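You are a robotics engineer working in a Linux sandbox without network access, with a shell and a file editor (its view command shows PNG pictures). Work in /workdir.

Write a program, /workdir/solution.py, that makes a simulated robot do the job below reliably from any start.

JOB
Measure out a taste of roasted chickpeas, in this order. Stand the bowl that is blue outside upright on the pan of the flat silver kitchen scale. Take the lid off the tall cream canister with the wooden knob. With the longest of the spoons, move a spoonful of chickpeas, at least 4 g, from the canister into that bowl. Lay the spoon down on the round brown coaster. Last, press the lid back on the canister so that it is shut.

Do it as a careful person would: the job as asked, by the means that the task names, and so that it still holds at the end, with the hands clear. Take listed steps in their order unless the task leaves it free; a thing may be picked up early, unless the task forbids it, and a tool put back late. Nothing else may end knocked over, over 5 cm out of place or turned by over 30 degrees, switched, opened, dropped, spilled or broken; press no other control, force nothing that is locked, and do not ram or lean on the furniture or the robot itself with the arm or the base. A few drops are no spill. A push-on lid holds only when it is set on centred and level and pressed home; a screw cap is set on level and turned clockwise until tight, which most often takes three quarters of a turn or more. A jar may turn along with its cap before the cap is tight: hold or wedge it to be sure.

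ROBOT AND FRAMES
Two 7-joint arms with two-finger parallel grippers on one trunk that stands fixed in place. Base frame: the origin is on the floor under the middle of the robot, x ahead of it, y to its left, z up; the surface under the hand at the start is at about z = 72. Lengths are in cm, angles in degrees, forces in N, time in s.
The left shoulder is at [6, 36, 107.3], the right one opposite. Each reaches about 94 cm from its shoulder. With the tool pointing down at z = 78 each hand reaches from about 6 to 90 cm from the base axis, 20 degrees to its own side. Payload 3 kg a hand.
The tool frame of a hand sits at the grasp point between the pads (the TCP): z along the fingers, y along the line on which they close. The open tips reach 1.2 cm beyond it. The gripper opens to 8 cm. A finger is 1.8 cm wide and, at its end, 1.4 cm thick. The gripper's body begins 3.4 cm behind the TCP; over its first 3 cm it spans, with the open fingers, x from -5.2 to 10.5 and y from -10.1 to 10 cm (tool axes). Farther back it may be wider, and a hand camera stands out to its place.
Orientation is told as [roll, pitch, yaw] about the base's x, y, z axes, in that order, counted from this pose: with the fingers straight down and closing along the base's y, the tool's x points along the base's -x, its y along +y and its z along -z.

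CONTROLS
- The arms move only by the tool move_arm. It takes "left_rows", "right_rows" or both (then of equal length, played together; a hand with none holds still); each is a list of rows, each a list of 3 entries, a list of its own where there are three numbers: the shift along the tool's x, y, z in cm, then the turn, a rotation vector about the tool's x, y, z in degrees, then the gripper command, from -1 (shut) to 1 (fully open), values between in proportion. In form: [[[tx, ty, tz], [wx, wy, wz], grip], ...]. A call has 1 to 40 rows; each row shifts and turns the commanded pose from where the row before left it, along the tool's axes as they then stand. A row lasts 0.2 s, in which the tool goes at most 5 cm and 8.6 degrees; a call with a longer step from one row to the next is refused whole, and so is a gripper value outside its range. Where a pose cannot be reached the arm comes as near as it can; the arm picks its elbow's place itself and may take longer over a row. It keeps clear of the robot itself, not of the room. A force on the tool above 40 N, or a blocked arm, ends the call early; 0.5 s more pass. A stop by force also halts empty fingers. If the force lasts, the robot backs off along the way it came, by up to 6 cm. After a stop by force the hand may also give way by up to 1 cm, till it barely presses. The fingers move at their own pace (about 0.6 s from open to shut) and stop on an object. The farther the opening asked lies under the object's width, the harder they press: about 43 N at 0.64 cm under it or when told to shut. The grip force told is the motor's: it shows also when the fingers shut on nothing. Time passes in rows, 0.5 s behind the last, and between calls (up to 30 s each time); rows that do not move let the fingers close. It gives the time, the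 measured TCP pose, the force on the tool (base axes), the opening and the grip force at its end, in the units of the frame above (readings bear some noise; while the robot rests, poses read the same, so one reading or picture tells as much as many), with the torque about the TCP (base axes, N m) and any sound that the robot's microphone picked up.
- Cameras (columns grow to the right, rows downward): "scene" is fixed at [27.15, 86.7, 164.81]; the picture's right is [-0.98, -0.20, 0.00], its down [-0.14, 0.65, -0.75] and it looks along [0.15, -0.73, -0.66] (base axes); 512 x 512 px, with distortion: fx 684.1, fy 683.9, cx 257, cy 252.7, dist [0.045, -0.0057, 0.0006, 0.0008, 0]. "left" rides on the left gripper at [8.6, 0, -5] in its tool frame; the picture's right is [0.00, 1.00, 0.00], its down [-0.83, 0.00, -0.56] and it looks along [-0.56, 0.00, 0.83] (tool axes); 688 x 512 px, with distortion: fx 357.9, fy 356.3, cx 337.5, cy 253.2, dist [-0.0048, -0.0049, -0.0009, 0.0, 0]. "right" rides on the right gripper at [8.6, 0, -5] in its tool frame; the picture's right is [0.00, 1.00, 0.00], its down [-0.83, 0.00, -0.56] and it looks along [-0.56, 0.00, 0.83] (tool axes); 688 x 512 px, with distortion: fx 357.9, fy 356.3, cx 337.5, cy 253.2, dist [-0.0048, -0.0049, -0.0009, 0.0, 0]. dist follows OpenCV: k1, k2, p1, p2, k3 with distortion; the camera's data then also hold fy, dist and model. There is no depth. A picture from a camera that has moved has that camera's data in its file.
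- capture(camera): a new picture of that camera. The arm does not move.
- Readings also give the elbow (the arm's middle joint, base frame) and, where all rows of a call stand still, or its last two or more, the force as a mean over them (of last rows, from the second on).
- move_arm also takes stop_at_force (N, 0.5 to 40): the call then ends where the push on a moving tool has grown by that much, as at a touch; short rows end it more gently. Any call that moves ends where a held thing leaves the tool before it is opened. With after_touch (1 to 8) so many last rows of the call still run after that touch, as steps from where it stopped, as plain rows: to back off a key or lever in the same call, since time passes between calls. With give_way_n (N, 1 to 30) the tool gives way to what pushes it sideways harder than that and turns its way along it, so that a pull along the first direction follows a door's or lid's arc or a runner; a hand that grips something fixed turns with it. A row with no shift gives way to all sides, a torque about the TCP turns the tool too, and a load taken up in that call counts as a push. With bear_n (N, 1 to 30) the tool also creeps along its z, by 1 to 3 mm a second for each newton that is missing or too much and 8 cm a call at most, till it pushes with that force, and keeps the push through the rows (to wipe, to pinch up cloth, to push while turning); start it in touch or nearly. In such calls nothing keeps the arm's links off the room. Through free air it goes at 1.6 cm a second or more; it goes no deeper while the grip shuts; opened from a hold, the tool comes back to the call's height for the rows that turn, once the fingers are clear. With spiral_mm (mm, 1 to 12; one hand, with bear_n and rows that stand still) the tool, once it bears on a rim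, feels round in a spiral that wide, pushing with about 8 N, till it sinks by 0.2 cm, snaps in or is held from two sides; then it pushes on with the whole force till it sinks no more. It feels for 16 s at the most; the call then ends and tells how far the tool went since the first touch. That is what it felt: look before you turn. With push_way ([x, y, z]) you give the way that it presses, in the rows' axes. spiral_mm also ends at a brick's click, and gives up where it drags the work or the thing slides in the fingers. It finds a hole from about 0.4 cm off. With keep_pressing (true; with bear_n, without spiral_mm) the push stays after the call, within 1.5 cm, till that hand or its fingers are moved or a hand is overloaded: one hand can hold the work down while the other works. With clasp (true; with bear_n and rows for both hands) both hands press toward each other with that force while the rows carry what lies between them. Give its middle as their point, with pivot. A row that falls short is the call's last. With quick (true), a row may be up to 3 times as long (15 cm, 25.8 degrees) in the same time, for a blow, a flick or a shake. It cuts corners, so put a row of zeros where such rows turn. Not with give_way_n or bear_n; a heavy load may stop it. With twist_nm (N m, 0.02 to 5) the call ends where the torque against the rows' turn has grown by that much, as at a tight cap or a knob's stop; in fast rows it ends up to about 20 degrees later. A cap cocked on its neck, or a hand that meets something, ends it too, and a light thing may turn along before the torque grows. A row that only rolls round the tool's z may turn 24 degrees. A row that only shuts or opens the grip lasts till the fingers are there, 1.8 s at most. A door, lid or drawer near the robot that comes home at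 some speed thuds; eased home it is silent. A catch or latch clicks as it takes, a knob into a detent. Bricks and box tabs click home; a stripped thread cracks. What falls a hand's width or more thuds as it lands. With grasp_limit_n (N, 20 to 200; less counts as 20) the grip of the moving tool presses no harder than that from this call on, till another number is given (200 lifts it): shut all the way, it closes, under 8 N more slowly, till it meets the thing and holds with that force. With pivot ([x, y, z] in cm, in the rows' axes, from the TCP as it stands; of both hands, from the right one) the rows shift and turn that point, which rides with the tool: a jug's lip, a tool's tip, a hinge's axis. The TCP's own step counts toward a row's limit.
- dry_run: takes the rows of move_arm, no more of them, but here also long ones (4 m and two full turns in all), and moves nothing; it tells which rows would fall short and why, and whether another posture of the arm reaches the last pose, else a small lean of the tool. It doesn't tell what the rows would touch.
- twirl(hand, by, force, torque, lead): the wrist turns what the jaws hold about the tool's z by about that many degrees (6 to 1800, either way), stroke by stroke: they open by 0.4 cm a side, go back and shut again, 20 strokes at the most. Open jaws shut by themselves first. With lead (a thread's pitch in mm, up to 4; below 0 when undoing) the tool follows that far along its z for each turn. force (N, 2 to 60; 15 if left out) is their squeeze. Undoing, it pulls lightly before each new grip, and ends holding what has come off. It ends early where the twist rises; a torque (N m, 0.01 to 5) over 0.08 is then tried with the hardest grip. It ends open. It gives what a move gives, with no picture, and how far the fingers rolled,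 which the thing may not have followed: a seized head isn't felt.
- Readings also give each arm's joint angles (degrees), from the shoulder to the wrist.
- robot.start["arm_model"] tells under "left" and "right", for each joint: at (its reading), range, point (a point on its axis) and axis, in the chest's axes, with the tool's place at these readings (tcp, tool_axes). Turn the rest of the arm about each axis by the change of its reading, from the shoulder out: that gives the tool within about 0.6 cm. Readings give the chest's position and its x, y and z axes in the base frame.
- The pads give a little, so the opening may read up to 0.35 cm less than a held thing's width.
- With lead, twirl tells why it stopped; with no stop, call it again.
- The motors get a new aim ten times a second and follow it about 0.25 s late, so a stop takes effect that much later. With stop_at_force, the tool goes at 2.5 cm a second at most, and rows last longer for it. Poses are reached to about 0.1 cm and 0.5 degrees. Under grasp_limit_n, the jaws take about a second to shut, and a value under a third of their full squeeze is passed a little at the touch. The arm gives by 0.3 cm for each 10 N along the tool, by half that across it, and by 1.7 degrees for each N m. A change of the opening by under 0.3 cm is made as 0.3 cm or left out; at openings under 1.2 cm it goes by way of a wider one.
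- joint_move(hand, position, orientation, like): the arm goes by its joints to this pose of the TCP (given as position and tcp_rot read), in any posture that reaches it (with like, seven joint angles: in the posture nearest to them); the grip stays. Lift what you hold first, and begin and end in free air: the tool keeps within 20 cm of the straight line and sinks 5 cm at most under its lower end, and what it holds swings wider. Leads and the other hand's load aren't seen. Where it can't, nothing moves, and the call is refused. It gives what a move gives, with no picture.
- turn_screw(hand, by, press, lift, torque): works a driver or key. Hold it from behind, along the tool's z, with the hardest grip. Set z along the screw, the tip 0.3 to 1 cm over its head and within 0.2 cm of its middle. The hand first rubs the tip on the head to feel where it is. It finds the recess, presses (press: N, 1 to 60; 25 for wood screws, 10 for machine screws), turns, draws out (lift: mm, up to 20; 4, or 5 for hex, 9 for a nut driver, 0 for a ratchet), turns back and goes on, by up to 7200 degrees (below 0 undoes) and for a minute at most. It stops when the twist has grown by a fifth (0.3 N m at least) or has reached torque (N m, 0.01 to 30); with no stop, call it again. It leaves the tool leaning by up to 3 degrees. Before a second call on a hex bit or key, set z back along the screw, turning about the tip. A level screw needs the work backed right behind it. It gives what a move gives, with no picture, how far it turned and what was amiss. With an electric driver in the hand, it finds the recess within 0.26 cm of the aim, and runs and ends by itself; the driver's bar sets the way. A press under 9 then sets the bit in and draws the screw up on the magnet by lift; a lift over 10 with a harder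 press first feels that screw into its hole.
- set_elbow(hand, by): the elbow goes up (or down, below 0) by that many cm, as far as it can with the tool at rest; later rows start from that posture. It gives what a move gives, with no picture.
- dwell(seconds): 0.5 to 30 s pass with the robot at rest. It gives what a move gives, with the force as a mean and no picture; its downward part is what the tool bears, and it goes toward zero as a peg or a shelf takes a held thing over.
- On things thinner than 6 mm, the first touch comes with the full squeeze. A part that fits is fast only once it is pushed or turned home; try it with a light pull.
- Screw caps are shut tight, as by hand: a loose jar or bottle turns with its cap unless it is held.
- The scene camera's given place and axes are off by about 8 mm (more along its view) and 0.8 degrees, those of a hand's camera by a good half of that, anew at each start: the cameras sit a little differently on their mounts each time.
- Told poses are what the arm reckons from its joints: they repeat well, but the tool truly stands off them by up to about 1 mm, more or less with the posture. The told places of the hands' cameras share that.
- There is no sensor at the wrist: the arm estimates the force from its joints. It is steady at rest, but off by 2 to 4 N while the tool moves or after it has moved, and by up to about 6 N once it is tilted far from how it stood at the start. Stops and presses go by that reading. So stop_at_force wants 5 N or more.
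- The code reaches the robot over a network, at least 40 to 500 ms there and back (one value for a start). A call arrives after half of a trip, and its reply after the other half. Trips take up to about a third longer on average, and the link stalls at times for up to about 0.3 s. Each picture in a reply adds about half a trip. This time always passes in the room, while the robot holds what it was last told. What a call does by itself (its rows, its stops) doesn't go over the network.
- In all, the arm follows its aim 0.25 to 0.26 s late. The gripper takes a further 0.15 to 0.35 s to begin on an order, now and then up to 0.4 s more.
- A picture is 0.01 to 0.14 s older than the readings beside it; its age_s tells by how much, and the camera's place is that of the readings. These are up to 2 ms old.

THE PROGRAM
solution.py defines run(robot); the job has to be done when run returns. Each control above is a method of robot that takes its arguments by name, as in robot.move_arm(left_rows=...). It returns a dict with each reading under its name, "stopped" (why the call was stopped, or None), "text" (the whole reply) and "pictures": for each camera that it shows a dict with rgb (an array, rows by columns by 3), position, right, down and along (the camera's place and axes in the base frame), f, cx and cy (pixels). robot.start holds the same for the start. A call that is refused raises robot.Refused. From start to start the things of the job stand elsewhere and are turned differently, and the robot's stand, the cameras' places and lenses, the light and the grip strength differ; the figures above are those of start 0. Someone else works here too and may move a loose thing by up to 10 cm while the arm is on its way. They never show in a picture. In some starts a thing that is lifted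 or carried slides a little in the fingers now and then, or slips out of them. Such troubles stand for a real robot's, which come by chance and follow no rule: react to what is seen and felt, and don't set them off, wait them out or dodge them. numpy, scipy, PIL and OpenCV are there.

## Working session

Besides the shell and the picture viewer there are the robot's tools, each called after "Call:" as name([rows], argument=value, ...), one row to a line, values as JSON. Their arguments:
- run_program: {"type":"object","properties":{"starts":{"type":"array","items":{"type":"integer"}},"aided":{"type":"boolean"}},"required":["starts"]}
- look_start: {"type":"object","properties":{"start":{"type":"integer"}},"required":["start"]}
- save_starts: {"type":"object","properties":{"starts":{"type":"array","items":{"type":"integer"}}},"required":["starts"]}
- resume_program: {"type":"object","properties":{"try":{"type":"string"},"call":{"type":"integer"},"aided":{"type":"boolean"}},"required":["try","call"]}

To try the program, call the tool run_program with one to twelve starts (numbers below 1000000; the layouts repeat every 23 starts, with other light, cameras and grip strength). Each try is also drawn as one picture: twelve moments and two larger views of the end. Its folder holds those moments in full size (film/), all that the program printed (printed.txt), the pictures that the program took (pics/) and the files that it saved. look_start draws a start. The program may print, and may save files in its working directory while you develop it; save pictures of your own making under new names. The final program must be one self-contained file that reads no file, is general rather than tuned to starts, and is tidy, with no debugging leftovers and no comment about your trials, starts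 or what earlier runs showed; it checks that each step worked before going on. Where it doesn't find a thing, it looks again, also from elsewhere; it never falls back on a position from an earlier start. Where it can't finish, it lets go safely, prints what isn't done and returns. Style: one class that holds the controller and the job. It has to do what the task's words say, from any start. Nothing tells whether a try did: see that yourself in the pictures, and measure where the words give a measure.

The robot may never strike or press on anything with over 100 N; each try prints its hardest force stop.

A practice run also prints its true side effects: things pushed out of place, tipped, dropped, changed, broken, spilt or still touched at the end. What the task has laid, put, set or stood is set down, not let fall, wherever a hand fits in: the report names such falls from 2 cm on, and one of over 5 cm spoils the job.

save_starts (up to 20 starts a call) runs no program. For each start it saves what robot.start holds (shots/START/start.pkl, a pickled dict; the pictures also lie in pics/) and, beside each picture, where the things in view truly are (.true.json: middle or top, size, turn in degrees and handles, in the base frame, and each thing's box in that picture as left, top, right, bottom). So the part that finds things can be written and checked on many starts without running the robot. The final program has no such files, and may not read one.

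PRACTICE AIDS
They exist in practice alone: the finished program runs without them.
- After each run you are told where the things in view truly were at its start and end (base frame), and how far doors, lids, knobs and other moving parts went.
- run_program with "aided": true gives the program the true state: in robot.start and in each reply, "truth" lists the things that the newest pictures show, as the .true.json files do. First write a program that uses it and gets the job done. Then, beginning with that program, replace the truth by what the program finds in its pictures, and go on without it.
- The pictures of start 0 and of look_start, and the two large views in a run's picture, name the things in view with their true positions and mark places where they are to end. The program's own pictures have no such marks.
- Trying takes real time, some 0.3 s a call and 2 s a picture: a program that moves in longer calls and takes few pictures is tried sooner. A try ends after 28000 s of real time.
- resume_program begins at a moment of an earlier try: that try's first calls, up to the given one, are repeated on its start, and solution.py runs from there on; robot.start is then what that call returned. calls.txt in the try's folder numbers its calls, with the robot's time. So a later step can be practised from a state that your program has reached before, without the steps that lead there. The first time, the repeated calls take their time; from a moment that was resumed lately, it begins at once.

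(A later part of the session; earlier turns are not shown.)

Call:
run_program(starts=[145,146,147,148,149,150,151,152,153,154,155,156], aided=true)

```text
start 145: the program ran to its end; ended at 273 s after 176 calls; force stops 0; side effects: none; picture: runs/051_start145/film.png
truly, at the start (base frame, cm): rinsing bowl middle [42.6, 21.1, 75.4], turned -142.0 degrees; kitchen scale pan top [50.8, -21.0, 73.8], turned -90.0 degrees; chickpea canister middle [65.9, -3.6, 78.7], turned 129.0 degrees; spoon middle [42.9, 4.4, 72.9], turned -165.0 degrees; coaster middle [90.0, 14.2, 72.3], turned 20.0 degrees; mug middle [71.4, 38.2, 84.4], turned -114.0 degrees; mug middle [78.3, 37.5, 84.4], turned -128.0 degrees; kitchen scale middle [49.0, -21.0, 72.9], turned -90.0 degrees; lid middle [65.9, -3.6, 86.3], turned 129.0 degrees; kitchen scale tare button middle [40.4, -26.5, 73.9], slid to -0.0 (shut 0.0, open 0.2); paper napkin middle [72.5, 49.9, 81.2], its own corners [[65.7, 56.6, 83.7], [65.4, 43.0, 83.4], [80.4, 43.1, 80.8], [80.4, 56.7, 80.8]], 100% lying open; paper napkin middle [72.5, 49.9, 81.0], its own corners [[65.7, 56.7, 83.5], [65.4, 43.1, 83.2], [80.4, 43.2, 80.7], [80.4, 56.8, 80.7]], 98% lying open; paper napkin middle [72.5, 49.9, 80.9], its own corners [[65.6, 56.6, 83.3], [65.4, 43.1, 83.1], [80.4, 43.1, 80.6], [80.4, 56.7, 80.6]], 100% lying open; paper napkin middle [72.5, 49.9, 80.8], its own corners [[65.6, 56.7, 83.2], [65.4, 43.1, 82.9], [80.4, 43.2, 80.5], [80.4, 56.8, 80.5]], 97% lying open; tea cup middle [87.2, 38.1, 83.6], turned -97.0 degrees; saucer middle [67.5, -30.5, 72.9], turned -90.0 degrees
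truly, at the end (base frame, cm): rinsing bowl middle [50.9, -20.7, 77.2], turned 149.0 degrees; kitchen scale pan top [50.8, -21.0, 73.8], turned -90.0 degrees; chickpea canister middle [66.1, -3.6, 78.7], turned 129.0 degrees; spoon middle [87.2, 13.5, 73.2], turned 15.0 degrees; coaster middle [90.0, 14.2, 72.3], turned 20.0 degrees
truly, parts that move: kitchen scale tare button slides from 0 (shut) to 2 (open) mm: -0 at the start, -0 to -0 on the way, -0 at the end
Trouble: the bowl slipped out of the fingers.
Trouble: the bowl slipped out of the fingers.
Trouble: the bowl slipped out of the fingers.
Done, with 10 g of chickpeas in the bowl.
['bowl moved 2@33', 333.0, 'fill 4.3', nan, 343.0]

start 146: the program ran to its end; ended at 251 s after 153 calls; force stops 0; side effects: none; picture: runs/051_start146/film.png
truly, at the start (base frame, cm): rinsing bowl middle [36.6, 26.4, 75.4], turned -49.0 degrees; kitchen scale pan top [45.8, -16.0, 73.8], turned -90.0 degrees; chickpea canister middle [59.3, 19.3, 78.7], turned 173.0 degrees; spoon middle [53.5, 5.6, 72.9], turned 30.0 degrees; coaster middle [79.3, 22.1, 72.3], turned 180.0 degrees; mug middle [66.4, 43.2, 84.4], turned -114.0 degrees; lid middle [59.3, 19.3, 86.3], turned 173.0 degrees; mug middle [73.3, 42.5, 84.4], turned -128.0 degrees; kitchen scale middle [44.0, -16.0, 72.9], turned -90.0 degrees; paper napkin middle [67.5, 54.9, 81.2], its own corners [[60.7, 61.6, 83.7], [60.4, 48.0, 83.4], [75.4, 48.1, 80.8], [75.4, 61.7, 80.8]], 100% lying open; paper napkin middle [67.5, 54.9, 81.0], its own corners [[60.7, 61.7, 83.5], [60.4, 48.1, 83.2], [75.4, 48.2, 80.7], [75.4, 61.8, 80.7]], 98% lying open; paper napkin middle [67.5, 54.9, 80.9], its own corners [[60.6, 61.6, 83.3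], [60.4, 48.1, 83.1], [75.4, 48.1, 80.6], [75.4, 61.7, 80.6]], 100% lying open; kitchen scale tare button middle [35.4, -21.5, 73.9], slid to -0.0 (shut 0.0, open 0.2); tea cup middle [82.3, 43.1, 83.6], turned -97.0 degrees; saucer middle [62.5, -25.5, 72.9], turned -90.0 degrees; serving tray middle [80.0, 50.0, 82.0], turned -90.0 degrees
truly, at the end (base frame, cm): rinsing bowl middle [45.7, -17.7, 77.2], turned 3.0 degrees; kitchen scale pan top [45.8, -16.0, 73.8], turned -90.0 degrees; chickpea canister middle [59.4, 19.4, 78.7], turned 173.0 degrees; spoon middle [78.5, 18.9, 73.2], turned 75.0 degrees; coaster middle [79.3, 22.1, 72.3], turned 180.0 degrees
truly, parts that move: kitchen scale tare button slides from 0 (shut) to 2 (open) mm: -0 at the start, -0 to -0 on the way, -0 at the end
Trouble: the bowl slipped out of the fingers.
Done, with 8 g of chickpeas in the bowl.
['bowl moved 2@32', 333.0, 'fill 4.7', nan, 341.0]

start 147: the program ran to its end; ended at 245 s after 133 calls; force stops 0; side effects: none; picture: runs/051_start147/film.png
truly, at the start (base frame, cm): rinsing bowl middle [42.4, 15.5, 75.4], turned -62.0 degrees; kitchen scale pan top [45.8, -21.0, 73.8], turned -90.0 degrees; chickpea canister middle [66.6, -11.8, 78.7], turned 169.0 degrees; spoon middle [44.2, -2.3, 72.9], turned -13.0 degrees; coaster middle [74.8, 14.4, 72.3], turned -76.0 degrees; lid middle [66.6, -11.8, 86.3], turned 169.0 degrees; mug middle [66.4, 38.2, 84.4], turned -114.0 degrees; mug middle [73.3, 37.5, 84.4], turned -128.0 degrees; saucer middle [62.5, -30.5, 72.9], turned -90.0 degrees; kitchen scale middle [44.0, -21.0, 72.9], turned -90.0 degrees; teaspoon middle [73.0, -31.0, 72.7], turned 93.0 degrees; paper napkin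 middle [67.5, 49.9, 81.2], its own corners [[60.7, 56.6, 83.7], [60.4, 43.0, 83.4], [75.4, 43.1, 80.8], [75.4, 56.7, 80.8]], 100% lying open; paper napkin middle [67.5, 49.9, 81.0], its own corners [[60.7, 56.7, 83.5], [60.4, 43.1, 83.2], [75.4, 43.2, 80.7], [75.4, 56.8, 80.7]], 98% lying open; paper napkin middle [67.5, 49.9, 80.9], its own corners [[60.6, 56.6, 83.3], [60.4, 43.1, 83.1], [75.4, 43.1, 80.6], [75.4, 56.7, 80.6]], 100% lying open; paper napkin middle [67.5, 49.9, 80.8], its own corners [[60.6, 56.7, 83.2], [60.4, 43.1, 82.9], [75.4, 43.2, 80.5], [75.4, 56.8, 80.5]], 97% lying open; tea cup middle [82.2, 38.1, 83.6], turned -97.0 degrees
truly, at the end (base frame, cm): rinsing bowl middle [45.8, -22.3, 77.2], turned -152.0 degrees; kitchen scale pan top [45.8, -21.0, 73.8], turned -90.0 degrees; chickpea canister middle [66.7, -11.9, 78.7], turned 169.0 degrees; spoon middle [71.9, 13.8, 73.2], turned 15.0 degrees; coaster middle [74.8, 14.4, 72.3], turned -76.0 degrees
truly, parts that move: kitchen scale tare button slides from 0 (shut) to 2 (open) mm: -0 at the start, -0 to -0 on the way, -0 at the end
Done, with 11 g of chickpeas in the bowl.
[333.0, 'fill 4.8', nan, 344.0]

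start 148: the program ran to its end; ended at 233 s after 144 calls; force stops 0; side effects: none; picture: runs/051_start148/film.png
truly, at the start (base frame, cm): rinsing bowl middle [43.0, 21.8, 75.4], turned 91.0 degrees; kitchen scale pan top [45.8, -21.0, 73.8], turned -90.0 degrees; chickpea canister middle [58.6, -2.3, 78.7], turned 170.0 degrees; spoon middle [36.5, 6.0, 72.9], turned -166.0 degrees; coaster middle [84.8, 11.7, 72.3], turned -12.0 degrees; lid middle [58.6, -2.3, 86.3], turned 170.0 degrees; mug middle [66.4, 38.2, 84.4], turned -114.0 degrees; mug middle [73.3, 37.5, 84.4], turned -128.0 degrees; kitchen scale middle [44.0, -21.0, 72.9], turned -90.0 degrees; paper napkin middle [67.5, 49.9, 81.2], its own corners [[60.7, 56.6, 83.7], [60.4, 43.0, 83.4], [75.4, 43.1, 80.8], [75.4, 56.7, 80.8]], 100% lying open; saucer middle [62.5, -30.5, 72.9], turned -90.0 degrees; paper napkin middle [67.5, 49.9, 81.0], its own corners [[60.7, 56.7, 83.5], [60.4, 43.1, 83.2], [75.4, 43.2, 80.7], [75.4, 56.8, 80.7]], 98% lying open; paper napkin middle [67.5, 49.9, 80.9], its own corners [[60.6, 56.6, 83.3], [60.4, 43.1, 83.1], [75.4, 43.1, 80.6], [75.4, 56.7, 80.6]], 100% lying open; paper napkin middle [67.5, 49.9, 80.8], its own corners [[60.6, 56.7, 83.2], [60.4, 43.1, 82.9], [75.4, 43.2, 80.5], [75.4, 56.8, 80.5]], 97% lying open; teaspoon middle [73.0, -31.0, 72.7], turned 93.0 degrees; kitchen scale tare button middle [35.4, -26.5, 73.9], slid to -0.0 (shut 0.0, open 0.2)
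truly, at the end (base frame, cm): rinsing bowl middle [45.9, -20.7, 77.2], turned 15.0 degrees; kitchen scale pan top [45.8, -21.0, 73.8], turned -90.0 degrees; chickpea canister middle [58.9, -2.5, 78.7], turned 170.0 degrees; spoon middle [82.1, 10.9, 73.2], turned 15.0 degrees; coaster middle [84.8, 11.7, 72.3], turned -12.0 degrees
truly, parts that move: kitchen scale tare button slides from 0 (shut) to 2 (open) mm: -0 at the start, -0 to -0 on the way, -0 at the end
Done, with 12 g of chickpeas in the bowl.
['bowl moved 7@15', 333.0, 'fill 5.0', nan, 345.0]

start 149: the program ran to its end; ended at 329 s after 162 calls; force stops 0; side effects: none; picture: runs/051_start149/film.png
truly, at the start (base frame, cm): rinsing bowl middle [38.4, 25.9, 75.4], turned -87.0 degrees; kitchen scale pan top [45.8, -16.0, 73.8], turned -90.0 degrees; chickpea canister middle [67.7, 10.1, 78.7], turned -160.0 degrees; spoon middle [36.9, 11.2, 72.9], turned -10.0 degrees; coaster middle [84.8, 9.6, 72.3], turned -64.0 degrees; mug middle [66.4, 43.2, 84.4], turned -114.0 degrees; mug middle [73.3, 42.5, 84.4], turned -128.0 degrees; kitchen scale middle [44.0, -16.0, 72.9], turned -90.0 degrees; lid middle [67.7, 10.1, 86.3], turned -160.0 degrees; saucer middle [62.5, -25.5, 72.9], turned -90.0 degrees; kitchen scale tare button middle [35.4, -21.5, 73.9], slid to -0.0 (shut 0.0, open 0.2); paper napkin middle [67.5, 54.9, 81.2], its own corners [[60.7, 61.6, 83.7], [60.4, 48.0, 83.4], [75.4, 48.1, 80.8], [75.4, 61.7, 80.8]], 100% lying open; paper napkin middle [67.5, 54.9, 81.0], its own corners [[60.7, 61.7, 83.5], [60.4, 48.1, 83.2], [75.4, 48.2, 80.7], [75.4, 61.8, 80.7]], 98% lying open; paper napkin middle [67.5, 54.9, 80.9], its own corners [[60.6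, 61.6, 83.3], [60.4, 48.1, 83.1], [75.4, 48.1, 80.6], [75.4, 61.7, 80.6]], 100% lying open; paper napkin middle [67.5, 54.9, 80.8], its own corners [[60.6, 61.7, 83.2], [60.4, 48.1, 82.9], [75.4, 48.2, 80.5], [75.4, 61.8, 80.5]], 97% lying open; tea cup middle [82.3, 43.1, 83.6], turned -97.0 degrees
truly, at the end (base frame, cm): rinsing bowl middle [45.8, -15.7, 77.2], turned 175.0 degrees; kitchen scale pan top [45.8, -16.0, 73.8], turned -90.0 degrees; chickpea canister middle [67.9, 10.0, 78.7], turned -161.0 degrees; spoon middle [84.1, 12.8, 73.2], turned -74.0 degrees; coaster middle [85.0, 9.6, 72.3], turned -65.0 degrees
truly, parts that move: kitchen scale tare button slides from 0 (shut) to 2 (open) mm: -0 at the start, -0 to -0 on the way, -0 at the end
Trouble: the bowl slipped out of the fingers.
Done, with 8 g of chickpeas in the bowl.
[333.0, 'fill 4.4', nan, 341.0]

start 150: the program ran to its end; ended at 227 s after 135 calls; force stops 0; side effects: none; picture: runs/051_start150/film.png
truly, at the start (base frame, cm): rinsing bowl middle [44.9, 22.8, 75.4], turned 14.0 degrees; kitchen scale pan top [45.8, -21.0, 73.8], turned -90.0 degrees; chickpea canister middle [65.9, -3.0, 78.7], turned -17.0 degrees; spoon middle [41.8, 5.2, 72.9], turned 7.0 degrees; coaster middle [83.2, 4.0, 72.3], turned 122.0 degrees; mug middle [66.4, 38.2, 84.4], turned -114.0 degrees; mug middle [73.3, 37.5, 84.4], turned -128.0 degrees; lid middle [65.9, -3.0, 86.3], turned -17.0 degrees; kitchen scale middle [44.0, -21.0, 72.9], turned -90.0 degrees; paper napkin middle [67.5, 49.9, 81.2], its own corners [[60.7, 56.6, 83.7], [60.4, 43.1, 83.4], [75.4, 43.1, 80.8], [75.4, 56.7, 80.8]], 100% lying open; paper napkin middle [67.5, 50.0, 81.0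], its own corners [[60.7, 56.7, 83.5], [60.4, 43.1, 83.2], [75.4, 43.2, 80.7], [75.4, 56.8, 80.7]], 98% lying open; paper napkin middle [67.5, 49.9, 80.9], its own corners [[60.6, 56.6, 83.3], [60.4, 43.1, 83.1], [75.4, 43.1, 80.6], [75.4, 56.7, 80.6]], 100% lying open; paper napkin middle [67.5, 50.0, 80.8], its own corners [[60.6, 56.7, 83.2], [60.4, 43.1, 82.9], [75.4, 43.2, 80.5], [75.4, 56.8, 80.5]], 97% lying open; tea cup middle [82.2, 38.1, 83.6], turned -97.0 degrees; kitchen scale tare button middle [35.4, -26.5, 73.9], slid to -0.0 (shut 0.0, open 0.2); saucer middle [62.5, -30.5, 72.9], turned -90.0 degrees
truly, at the end (base frame, cm): rinsing bowl middle [45.9, -20.9, 77.2], turned -77.0 degrees; kitchen scale pan top [45.8, -21.0, 73.8], turned -90.0 degrees; chickpea canister middle [65.9, -3.1, 78.7], turned -17.0 degrees; spoon middle [82.7, 6.9, 73.2], turned -72.0 degrees; coaster middle [83.8, 4.1, 72.3], turned 122.0 degrees
truly, parts that move: kitchen scale tare button slides from 0 (shut) to 2 (open) mm: -0 at the start, -0 to -0 on the way, -0 at the end
Done, with 11 g of chickpeas in the bowl.
[333.0, 'fill 4.6', nan, 344.0]

start 151: the program ran to its end; ended at 261 s after 142 calls; force stops 0; side effects: none; picture: runs/051_start151/film.png
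truly, at the start (base frame, cm): rinsing bowl middle [41.5, 9.8, 75.4], turned -85.0 degrees; kitchen scale pan top [50.8, -26.0, 73.8], turned -90.0 degrees; chickpea canister middle [73.6, -4.2, 78.7], turned 124.0 degrees; spoon middle [50.2, -9.2, 72.9], turned -25.0 degrees; coaster middle [74.2, 11.4, 72.3], turned 119.0 degrees; kitchen scale middle [49.0, -26.0, 72.9], turned -90.0 degrees; kitchen scale tare button middle [40.4, -31.5, 73.9], slid to -0.0 (shut 0.0, open 0.2); saucer middle [67.5, -35.5, 72.9], turned -90.0 degrees; mug middle [71.4, 33.2, 84.4], turned -114.0 degrees; lid middle [73.6, -4.2, 86.3], turned 124.0 degrees; teaspoon middle [78.0, -36.0, 72.7], turned 93.0 degrees; mug middle [78.3, 32.5, 84.4], turned -128.0 degrees; saucer middle [67.5, -52.0, 72.9], turned -90.0 degrees; teaspoon middle [82.0, -36.0, 72.7], turned 86.0 degrees; paper napkin middle [72.5, 44.9, 81.2], its own corners [[65.7, 51.6, 83.7], [65.4, 38.0, 83.4], [80.4, 38.1, 80.8], [80.4, 51.7, 80.8]], 100% lying open; paper napkin middle [72.5, 44.9, 81.0], its own corners [[65.7, 51.7, 83.5], [65.4, 38.1, 83.2], [80.4, 38.2, 80.7], [80.4, 51.8, 80.7]], 98% lying open
truly, at the end (base frame, cm): rinsing bowl middle [50.8, -27.8, 77.2], turned -30.0 degrees; kitchen scale pan top [50.8, -26.0, 73.8], turned -90.0 degrees; chickpea canister middle [73.7, -4.4, 78.7], turned 125.0 degrees; spoon middle [71.5, 12.2, 73.2], turned -16.0 degrees; coaster middle [74.1, 11.2, 72.3], turned 120.0 degrees
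truly, parts that move: kitchen scale tare button slides from 0 (shut) to 2 (open) mm: -0 at the start, -0 to -0 on the way, -0 at the end
Done, with 14 g of chickpeas in the bowl.
[333.0, 'fill 4.8', 347.0]

start 152: the program ran to its end; ended at 266 s after 149 calls; force stops 0; side effects: none; picture: runs/051_start152/film.png
truly, at the start (base frame, cm): rinsing bowl middle [38.1, 16.4, 75.4], turned -168.0 degrees; kitchen scale pan top [40.8, -21.0, 73.8], turned -90.0 degrees; chickpea canister middle [58.0, -12.5, 78.7], turned 171.0 degrees; spoon middle [35.0, -3.9, 72.9], turned 165.0 degrees; coaster middle [78.3, 6.1, 72.3], turned 158.0 degrees; lid middle [58.0, -12.5, 86.3], turned 171.0 degrees; saucer middle [57.5, -30.5, 72.9], turned -90.0 degrees; teaspoon middle [68.0, -31.0, 72.7], turned 93.0 degrees; mug middle [61.4, 38.2, 84.4], turned -114.0 degrees; mug middle [68.3, 37.5, 84.4], turned -128.0 degrees; teaspoon middle [72.0, -31.0, 72.7], turned 86.0 degrees; milk jug middle [78.0, -40.0, 77.0], turned 60.0 degrees; saucer middle [57.5, -47.0, 72.9], turned -90.0 degrees; tea cup middle [77.2, 38.1, 83.6], turned -97.0 degrees; sugar bowl lid middle [85.0, -27.5, 79.6], turned -90.0 degrees; kitchen scale middle [39.0, -21.0, 72.9], turned -90.0 degrees
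truly, at the end (base frame, cm): rinsing bowl middle [40.8, -22.4, 77.2], turned 103.0 degrees; kitchen scale pan top [40.8, -21.0, 73.8], turned -90.0 degrees; chickpea canister middle [58.0, -12.5, 78.7], turned 172.0 degrees; spoon middle [75.6, 6.8, 73.2], turned -13.0 degrees; coaster middle [78.4, 6.6, 72.3], turned 157.0 degrees; mug middle [61.4, 38.2, 84.4], turned -114.0 degrees
truly, parts that move: kitchen scale tare button slides from 0 (shut) to 2 (open) mm: -0 at the start, -0 to -0 on the way, -0 at the end
Done, with 12 g of chickpeas in the bowl.
[333.0, 'fill 5.0', 345.0]

start 153: the program ran to its end; ended at 274 s after 173 calls; force stops 1, the hardest at 40 N; side effects: none; picture: runs/051_start153/film.png
truly, at the start (base frame, cm): rinsing bowl middle [43.3, 18.5, 75.4], turned -148.0 degrees; kitchen scale pan top [50.8, -21.0, 73.8], turned -90.0 degrees; chickpea canister middle [69.6, -7.9, 78.7], turned -62.0 degrees; spoon middle [40.2, 0.8, 72.9], turned -5.0 degrees; coaster middle [65.9, 14.6, 72.3], turned -7.0 degrees; mug middle [71.4, 38.2, 84.4], turned -114.0 degrees; kitchen scale middle [49.0, -21.0, 72.9], turned -90.0 degrees; lid middle [69.6, -7.9, 86.3], turned -62.0 degrees; kitchen scale tare button middle [40.4, -26.5, 73.9], slid to -0.0 (shut 0.0, open 0.2); mug middle [78.3, 37.5, 84.4], turned -128.0 degrees; saucer middle [67.5, -30.5, 72.9], turned -90.0 degrees; tea cup middle [87.2, 38.1, 83.6], turned -97.0 degrees; paper napkin middle [72.5, 49.9, 81.2], its own corners [[65.7, 56.6, 83.7], [65.4, 43.0, 83.4], [80.4, 43.1, 80.8], [80.4, 56.7, 80.8]], 100% lying open; paper napkin middle [72.5, 49.9, 81.0], its own corners [[65.7, 56.7, 83.5], [65.4, 43.1, 83.2], [80.4, 43.2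, 80.7], [80.4, 56.8, 80.7]], 98% lying open; paper napkin middle [72.5, 49.9, 80.9], its own corners [[65.6, 56.6, 83.3], [65.4, 43.1, 83.1], [80.4, 43.1, 80.6], [80.4, 56.7, 80.6]], 100% lying open; paper napkin middle [72.5, 49.9, 80.8], its own corners [[65.6, 56.7, 83.2], [65.4, 43.1, 82.9], [80.4, 43.2, 80.5], [80.4, 56.8, 80.5]], 97% lying open
truly, at the end (base frame, cm): rinsing bowl middle [50.9, -20.8, 77.2], turned 135.0 degrees; kitchen scale pan top [50.8, -21.0, 73.8], turned -90.0 degrees; chickpea canister middle [69.8, -7.9, 78.7], turned -62.0 degrees; spoon middle [62.7, 15.6, 73.2], turned -17.0 degrees; coaster middle [66.0, 14.5, 72.3], turned -7.0 degrees
truly, parts that move: kitchen scale tare button slides from 0 (shut) to 2 (open) mm: -0 at the start, -0 to -0 on the way, -0 at the end
Trouble: the lid slipped out of the fingers.
Trouble: the lid slipped out of the fingers.
Done, with 9 g of chickpeas in the bowl.
[333.0, 'fill 5.0', nan, 342.0]

start 154: the program ran to its end; ended at 273 s after 182 calls; force stops 0; side effects: none; picture: runs/051_start154/film.png
truly, at the start (base frame, cm): rinsing bowl middle [37.3, 21.0, 75.4], turned -106.0 degrees; kitchen scale pan top [45.8, -21.0, 73.8], turned -90.0 degrees; chickpea canister middle [59.5, -3.4, 78.7], turned -153.0 degrees; spoon middle [43.1, 1.3, 72.9], turned 54.0 degrees; coaster middle [85.0, 1.8, 72.3], turned 62.0 degrees; mug middle [66.4, 38.2, 84.4], turned -114.0 degrees; lid middle [59.5, -3.4, 86.3], turned -153.0 degrees; mug middle [73.3, 37.5, 84.4], turned -128.0 degrees; paper napkin middle [67.5, 49.9, 81.2], its own corners [[60.7, 56.6, 83.7], [60.4, 43.0, 83.4], [75.4, 43.1, 80.8], [75.4, 56.7, 80.8]], 100% lying open; paper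 napkin middle [67.5, 49.9, 81.0], its own corners [[60.7, 56.7, 83.5], [60.4, 43.1, 83.2], [75.4, 43.2, 80.7], [75.4, 56.8, 80.7]], 98% lying open; paper napkin middle [67.5, 49.9, 80.9], its own corners [[60.6, 56.6, 83.3], [60.4, 43.1, 83.1], [75.4, 43.1, 80.6], [75.4, 56.7, 80.6]], 100% lying open; paper napkin middle [67.5, 49.9, 80.8], its own corners [[60.6, 56.7, 83.2], [60.4, 43.1, 82.9], [75.4, 43.2, 80.5], [75.4, 56.8, 80.5]], 97% lying open; tea cup middle [82.2, 38.1, 83.6], turned -97.0 degrees; saucer middle [62.5, -30.5, 72.9], turned -90.0 degrees; serving tray middle [80.0, 45.0, 82.0], turned -90.0 degrees; kitchen scale middle [44.0, -21.0, 72.9], turned -90.0 degrees
truly, at the end (base frame, cm): rinsing bowl middle [45.8, -22.3, 77.2], turned -164.0 degrees; kitchen scale pan top [45.8, -21.0, 73.8], turned -90.0 degrees; chickpea canister middle [59.3, -4.4, 78.7], turned -154.0 degrees; spoon middle [81.7, 1.8, 73.2], turned -2.0 degrees; coaster middle [85.1, 1.4, 72.3], turned 62.0 degrees
truly, parts that move: kitchen scale tare button slides from 0 (shut) to 2 (open) mm: -0 at the start, -0 to -0 on the way, -0 at the end
Trouble: the bowl slipped out of the fingers.
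Trouble: the spoon slipped out of the fingers.
Done, with 11 g of chickpeas in the bowl.
[333.0, 'fill 4.6', 'upturned False', nan, 344.0]

start 155: the program ran to its end; ended at 290 s after 140 calls; force stops 0; side effects: none; picture: runs/051_start155/film.png
truly, at the start (base frame, cm): rinsing bowl middle [46.8, 12.9, 75.4], turned -48.0 degrees; kitchen scale pan top [50.8, -26.0, 73.8], turned -90.0 degrees; chickpea canister middle [73.8, -5.7, 78.7], turned 97.0 degrees; spoon middle [48.4, -3.8, 72.9], turned -167.0 degrees; coaster middle [70.6, 8.0, 72.3], turned 103.0 degrees; mug middle [71.4, 33.2, 84.4], turned -114.0 degrees; kitchen scale middle [49.0, -26.0, 72.9], turned -90.0 degrees; mug middle [78.3, 32.5, 84.4], turned -128.0 degrees; saucer middle [67.5, -35.5, 72.9], turned -90.0 degrees; lid middle [73.8, -5.7, 86.3], turned 97.0 degrees; kitchen scale tare button middle [40.4, -31.5, 73.9], slid to -0.0 (shut 0.0, open 0.2); teaspoon middle [78.0, -36.0, 72.7], turned 93.0 degrees; paper napkin middle [72.5, 44.9, 81.2], its own corners [[65.7, 51.6, 83.7], [65.4, 38.0, 83.4], [80.4, 38.1, 80.8], [80.4, 51.7, 80.8]], 100% lying open; paper napkin middle [72.5, 44.9, 81.0], its own corners [[65.7, 51.7, 83.5], [65.4, 38.1, 83.2], [80.4, 38.2, 80.7], [80.4, 51.8, 80.7]], 98% lying open; paper napkin middle [72.5, 44.9, 80.9], its own corners [[65.6, 51.6, 83.3], [65.4, 38.1, 83.1], [80.4, 38.1, 80.6], [80.4, 51.7, 80.6]], 100% lying open; paper napkin middle [72.5, 44.9, 80.8], its own corners [[65.6, 51.7, 83.2], [65.4, 38.1, 82.9], [80.4, 38.2, 80.5], [80.4, 51.8, 80.5]], 97% lying open
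truly, at the end (base frame, cm): rinsing bowl middle [50.6, -26.2, 77.2], turned 11.0 degrees; kitchen scale pan top [50.8, -26.0, 73.8], turned -90.0 degrees; chickpea canister middle [74.0, -5.6, 78.7], turned 97.0 degrees; spoon middle [67.6, 9.1, 73.2], turned -19.0 degrees; coaster middle [70.8, 7.9, 72.3], turned 103.0 degrees
truly, parts that move: kitchen scale tare button slides from 0 (shut) to 2 (open) mm: -0 at the start, -0 to -0 on the way, -0 at the end
Done, with 7 g of chickpeas in the bowl.
[333.0, 'fill 4.2', 340.0]

start 156: the program ran to its end; ended at 274 s after 131 calls; force stops 0; side effects: none; picture: runs/051_start156/film.png
truly, at the start (base frame, cm): rinsing bowl middle [39.2, 11.1, 75.4], turned -63.0 degrees; kitchen scale pan top [50.8, -26.0, 73.8], turned -90.0 degrees; chickpea canister middle [62.8, -1.3, 78.7], turned -179.0 degrees; spoon middle [42.4, -5.8, 72.9], turned -157.0 degrees; coaster middle [77.9, -6.4, 72.3], turned 165.0 degrees; lid middle [62.8, -1.3, 86.3], turned -179.0 degrees; mug middle [71.4, 33.2, 84.4], turned -114.0 degrees; mug middle [78.3, 32.5, 84.4], turned -128.0 degrees; tea cup middle [87.2, 33.1, 83.6], turned -97.0 degrees; kitchen scale middle [49.0, -26.0, 72.9], turned -90.0 degrees; paper napkin middle [72.5, 44.9, 81.2], its own corners [[65.7, 51.6, 83.7], [65.4, 38.1, 83.4], [80.4, 38.1, 80.8], [80.4, 51.7, 80.8]], 100% lying open; paper napkin middle [72.5, 45.0, 81.0], its own corners [[65.7, 51.7, 83.5], [65.4, 38.1, 83.2], [80.4, 38.2, 80.7], [80.4, 51.8, 80.7]], 98% lying open; paper napkin middle [72.5, 44.9, 80.9], its own corners [[65.6, 51.6, 83.3], [65.4, 38.1, 83.1], [80.4, 38.1, 80.6], [80.4, 51.7, 80.6]], 100% lying open; paper napkin middle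 [72.5, 45.0, 80.8], its own corners [[65.6, 51.7, 83.2], [65.4, 38.1, 82.9], [80.4, 38.2, 80.5], [80.4, 51.8, 80.5]], 97% lying open; saucer middle [67.5, -35.5, 72.9], turned -90.0 degrees; kitchen scale tare button middle [40.4, -31.5, 73.9], slid to -0.0 (shut 0.0, open 0.2)
truly, at the end (base frame, cm): rinsing bowl middle [51.0, -26.0, 77.2], turned -81.0 degrees; kitchen scale pan top [50.8, -26.0, 73.8], turned -90.0 degrees; chickpea canister middle [62.5, -1.3, 78.7], turned -179.0 degrees; spoon middle [77.9, -9.3, 73.2], turned 88.0 degrees; coaster middle [78.4, -6.4, 72.3], turned 167.0 degrees
truly, parts that move: kitchen scale tare button slides from 0 (shut) to 2 (open) mm: -0 at the start, -0 to -0 on the way, -0 at the end
Done, with 9 g of chickpeas in the bowl.
[333.0, 'fill 4.3', 342.0]
```

```bash
cd /workdir; ls; cat dev/lg.sh; cat dev/build.sh; wc -l src/*; ls runs | tail -20
```

```text
dev
pics
runs
shots
solution.py
src
start0
#!/bin/bash
# lg.sh run_start from to [width]
awk -v a=$2 -v b=$3 '{n=substr($1,2)+0; if(n>=a&&n<=b)print}' /workdir/runs/${1/_/_start}/log.txt | tr -d ",'" | sed -E 's/q \[[-0-9 ]*\] tw=[-0-9]*//; s/\{stop_at_force: ([0-9.]*)\}/S\1/; s/the force on the tool changed.*/FORCE/; s/  +/ /g' | cut -c1-${4:-150}
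#!/bin/bash
cd /workdir; cat src/*.py > solution.py; [ "$1" = final ] || cat dev/debug.py >> solution.py; python3 -c "import solution"; wc -l solution.py
  249 src/a_head.py
  188 src/b_motion.py
  166 src/c_plan.py
  279 src/d_vision.py
  573 src/e_job.py
 1455 total
043_start138
044_start138
045_start138
046_start138
047_start50
048_start138
049_start138
050_start138
051_start145
051_start146
051_start147
051_start148
051_start149
051_start150
051_start151
051_start152
051_start153
051_start154
051_start155
051_start156
```

```bash
cd /workdir; cat runs/051_start153/printed.txt | cut -c1-220 | tail -80; ls runs/051_start153
```

```text
Trouble: the lid slipped out of the fingers.
Trouble: the lid slipped out of the fingers.
Done, with 9 g of chickpeas in the bowl.
[333.0, 'fill 5.0', nan, 342.0]
calls.txt
film
film.png
log.txt
p01.pkl
p02.pkl
p03.pkl
p04.pkl
p05.pkl
p06.pkl
p07.pkl
p08.pkl
p09.pkl
p10.pkl
p11.pkl
p12.pkl
p13.pkl
p14.pkl
p15.pkl
p16.pkl
p17.pkl
p18.pkl
p19.pkl
p20.pkl
p21.pkl
p22.pkl
p23.pkl
p24.pkl
p25.pkl
p26.pkl
p27.pkl
p28.pkl
p29.pkl
p30.pkl
p31.pkl
p32.pkl
p33.pkl
p34.pkl
p35.pkl
p36.pkl
p37.pkl
p38.pkl
p39.pkl
p40.pkl
p41.pkl
p42.pkl
p43.pkl
p44.pkl
p45.pkl
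p46.pkl
p47.pkl
p48.pkl
p49.pkl
p50.pkl
p51.pkl
p52.pkl
p53.pkl
p54.pkl
p55.pkl
pics
printed.txt
solution.py
survey.pkl
```

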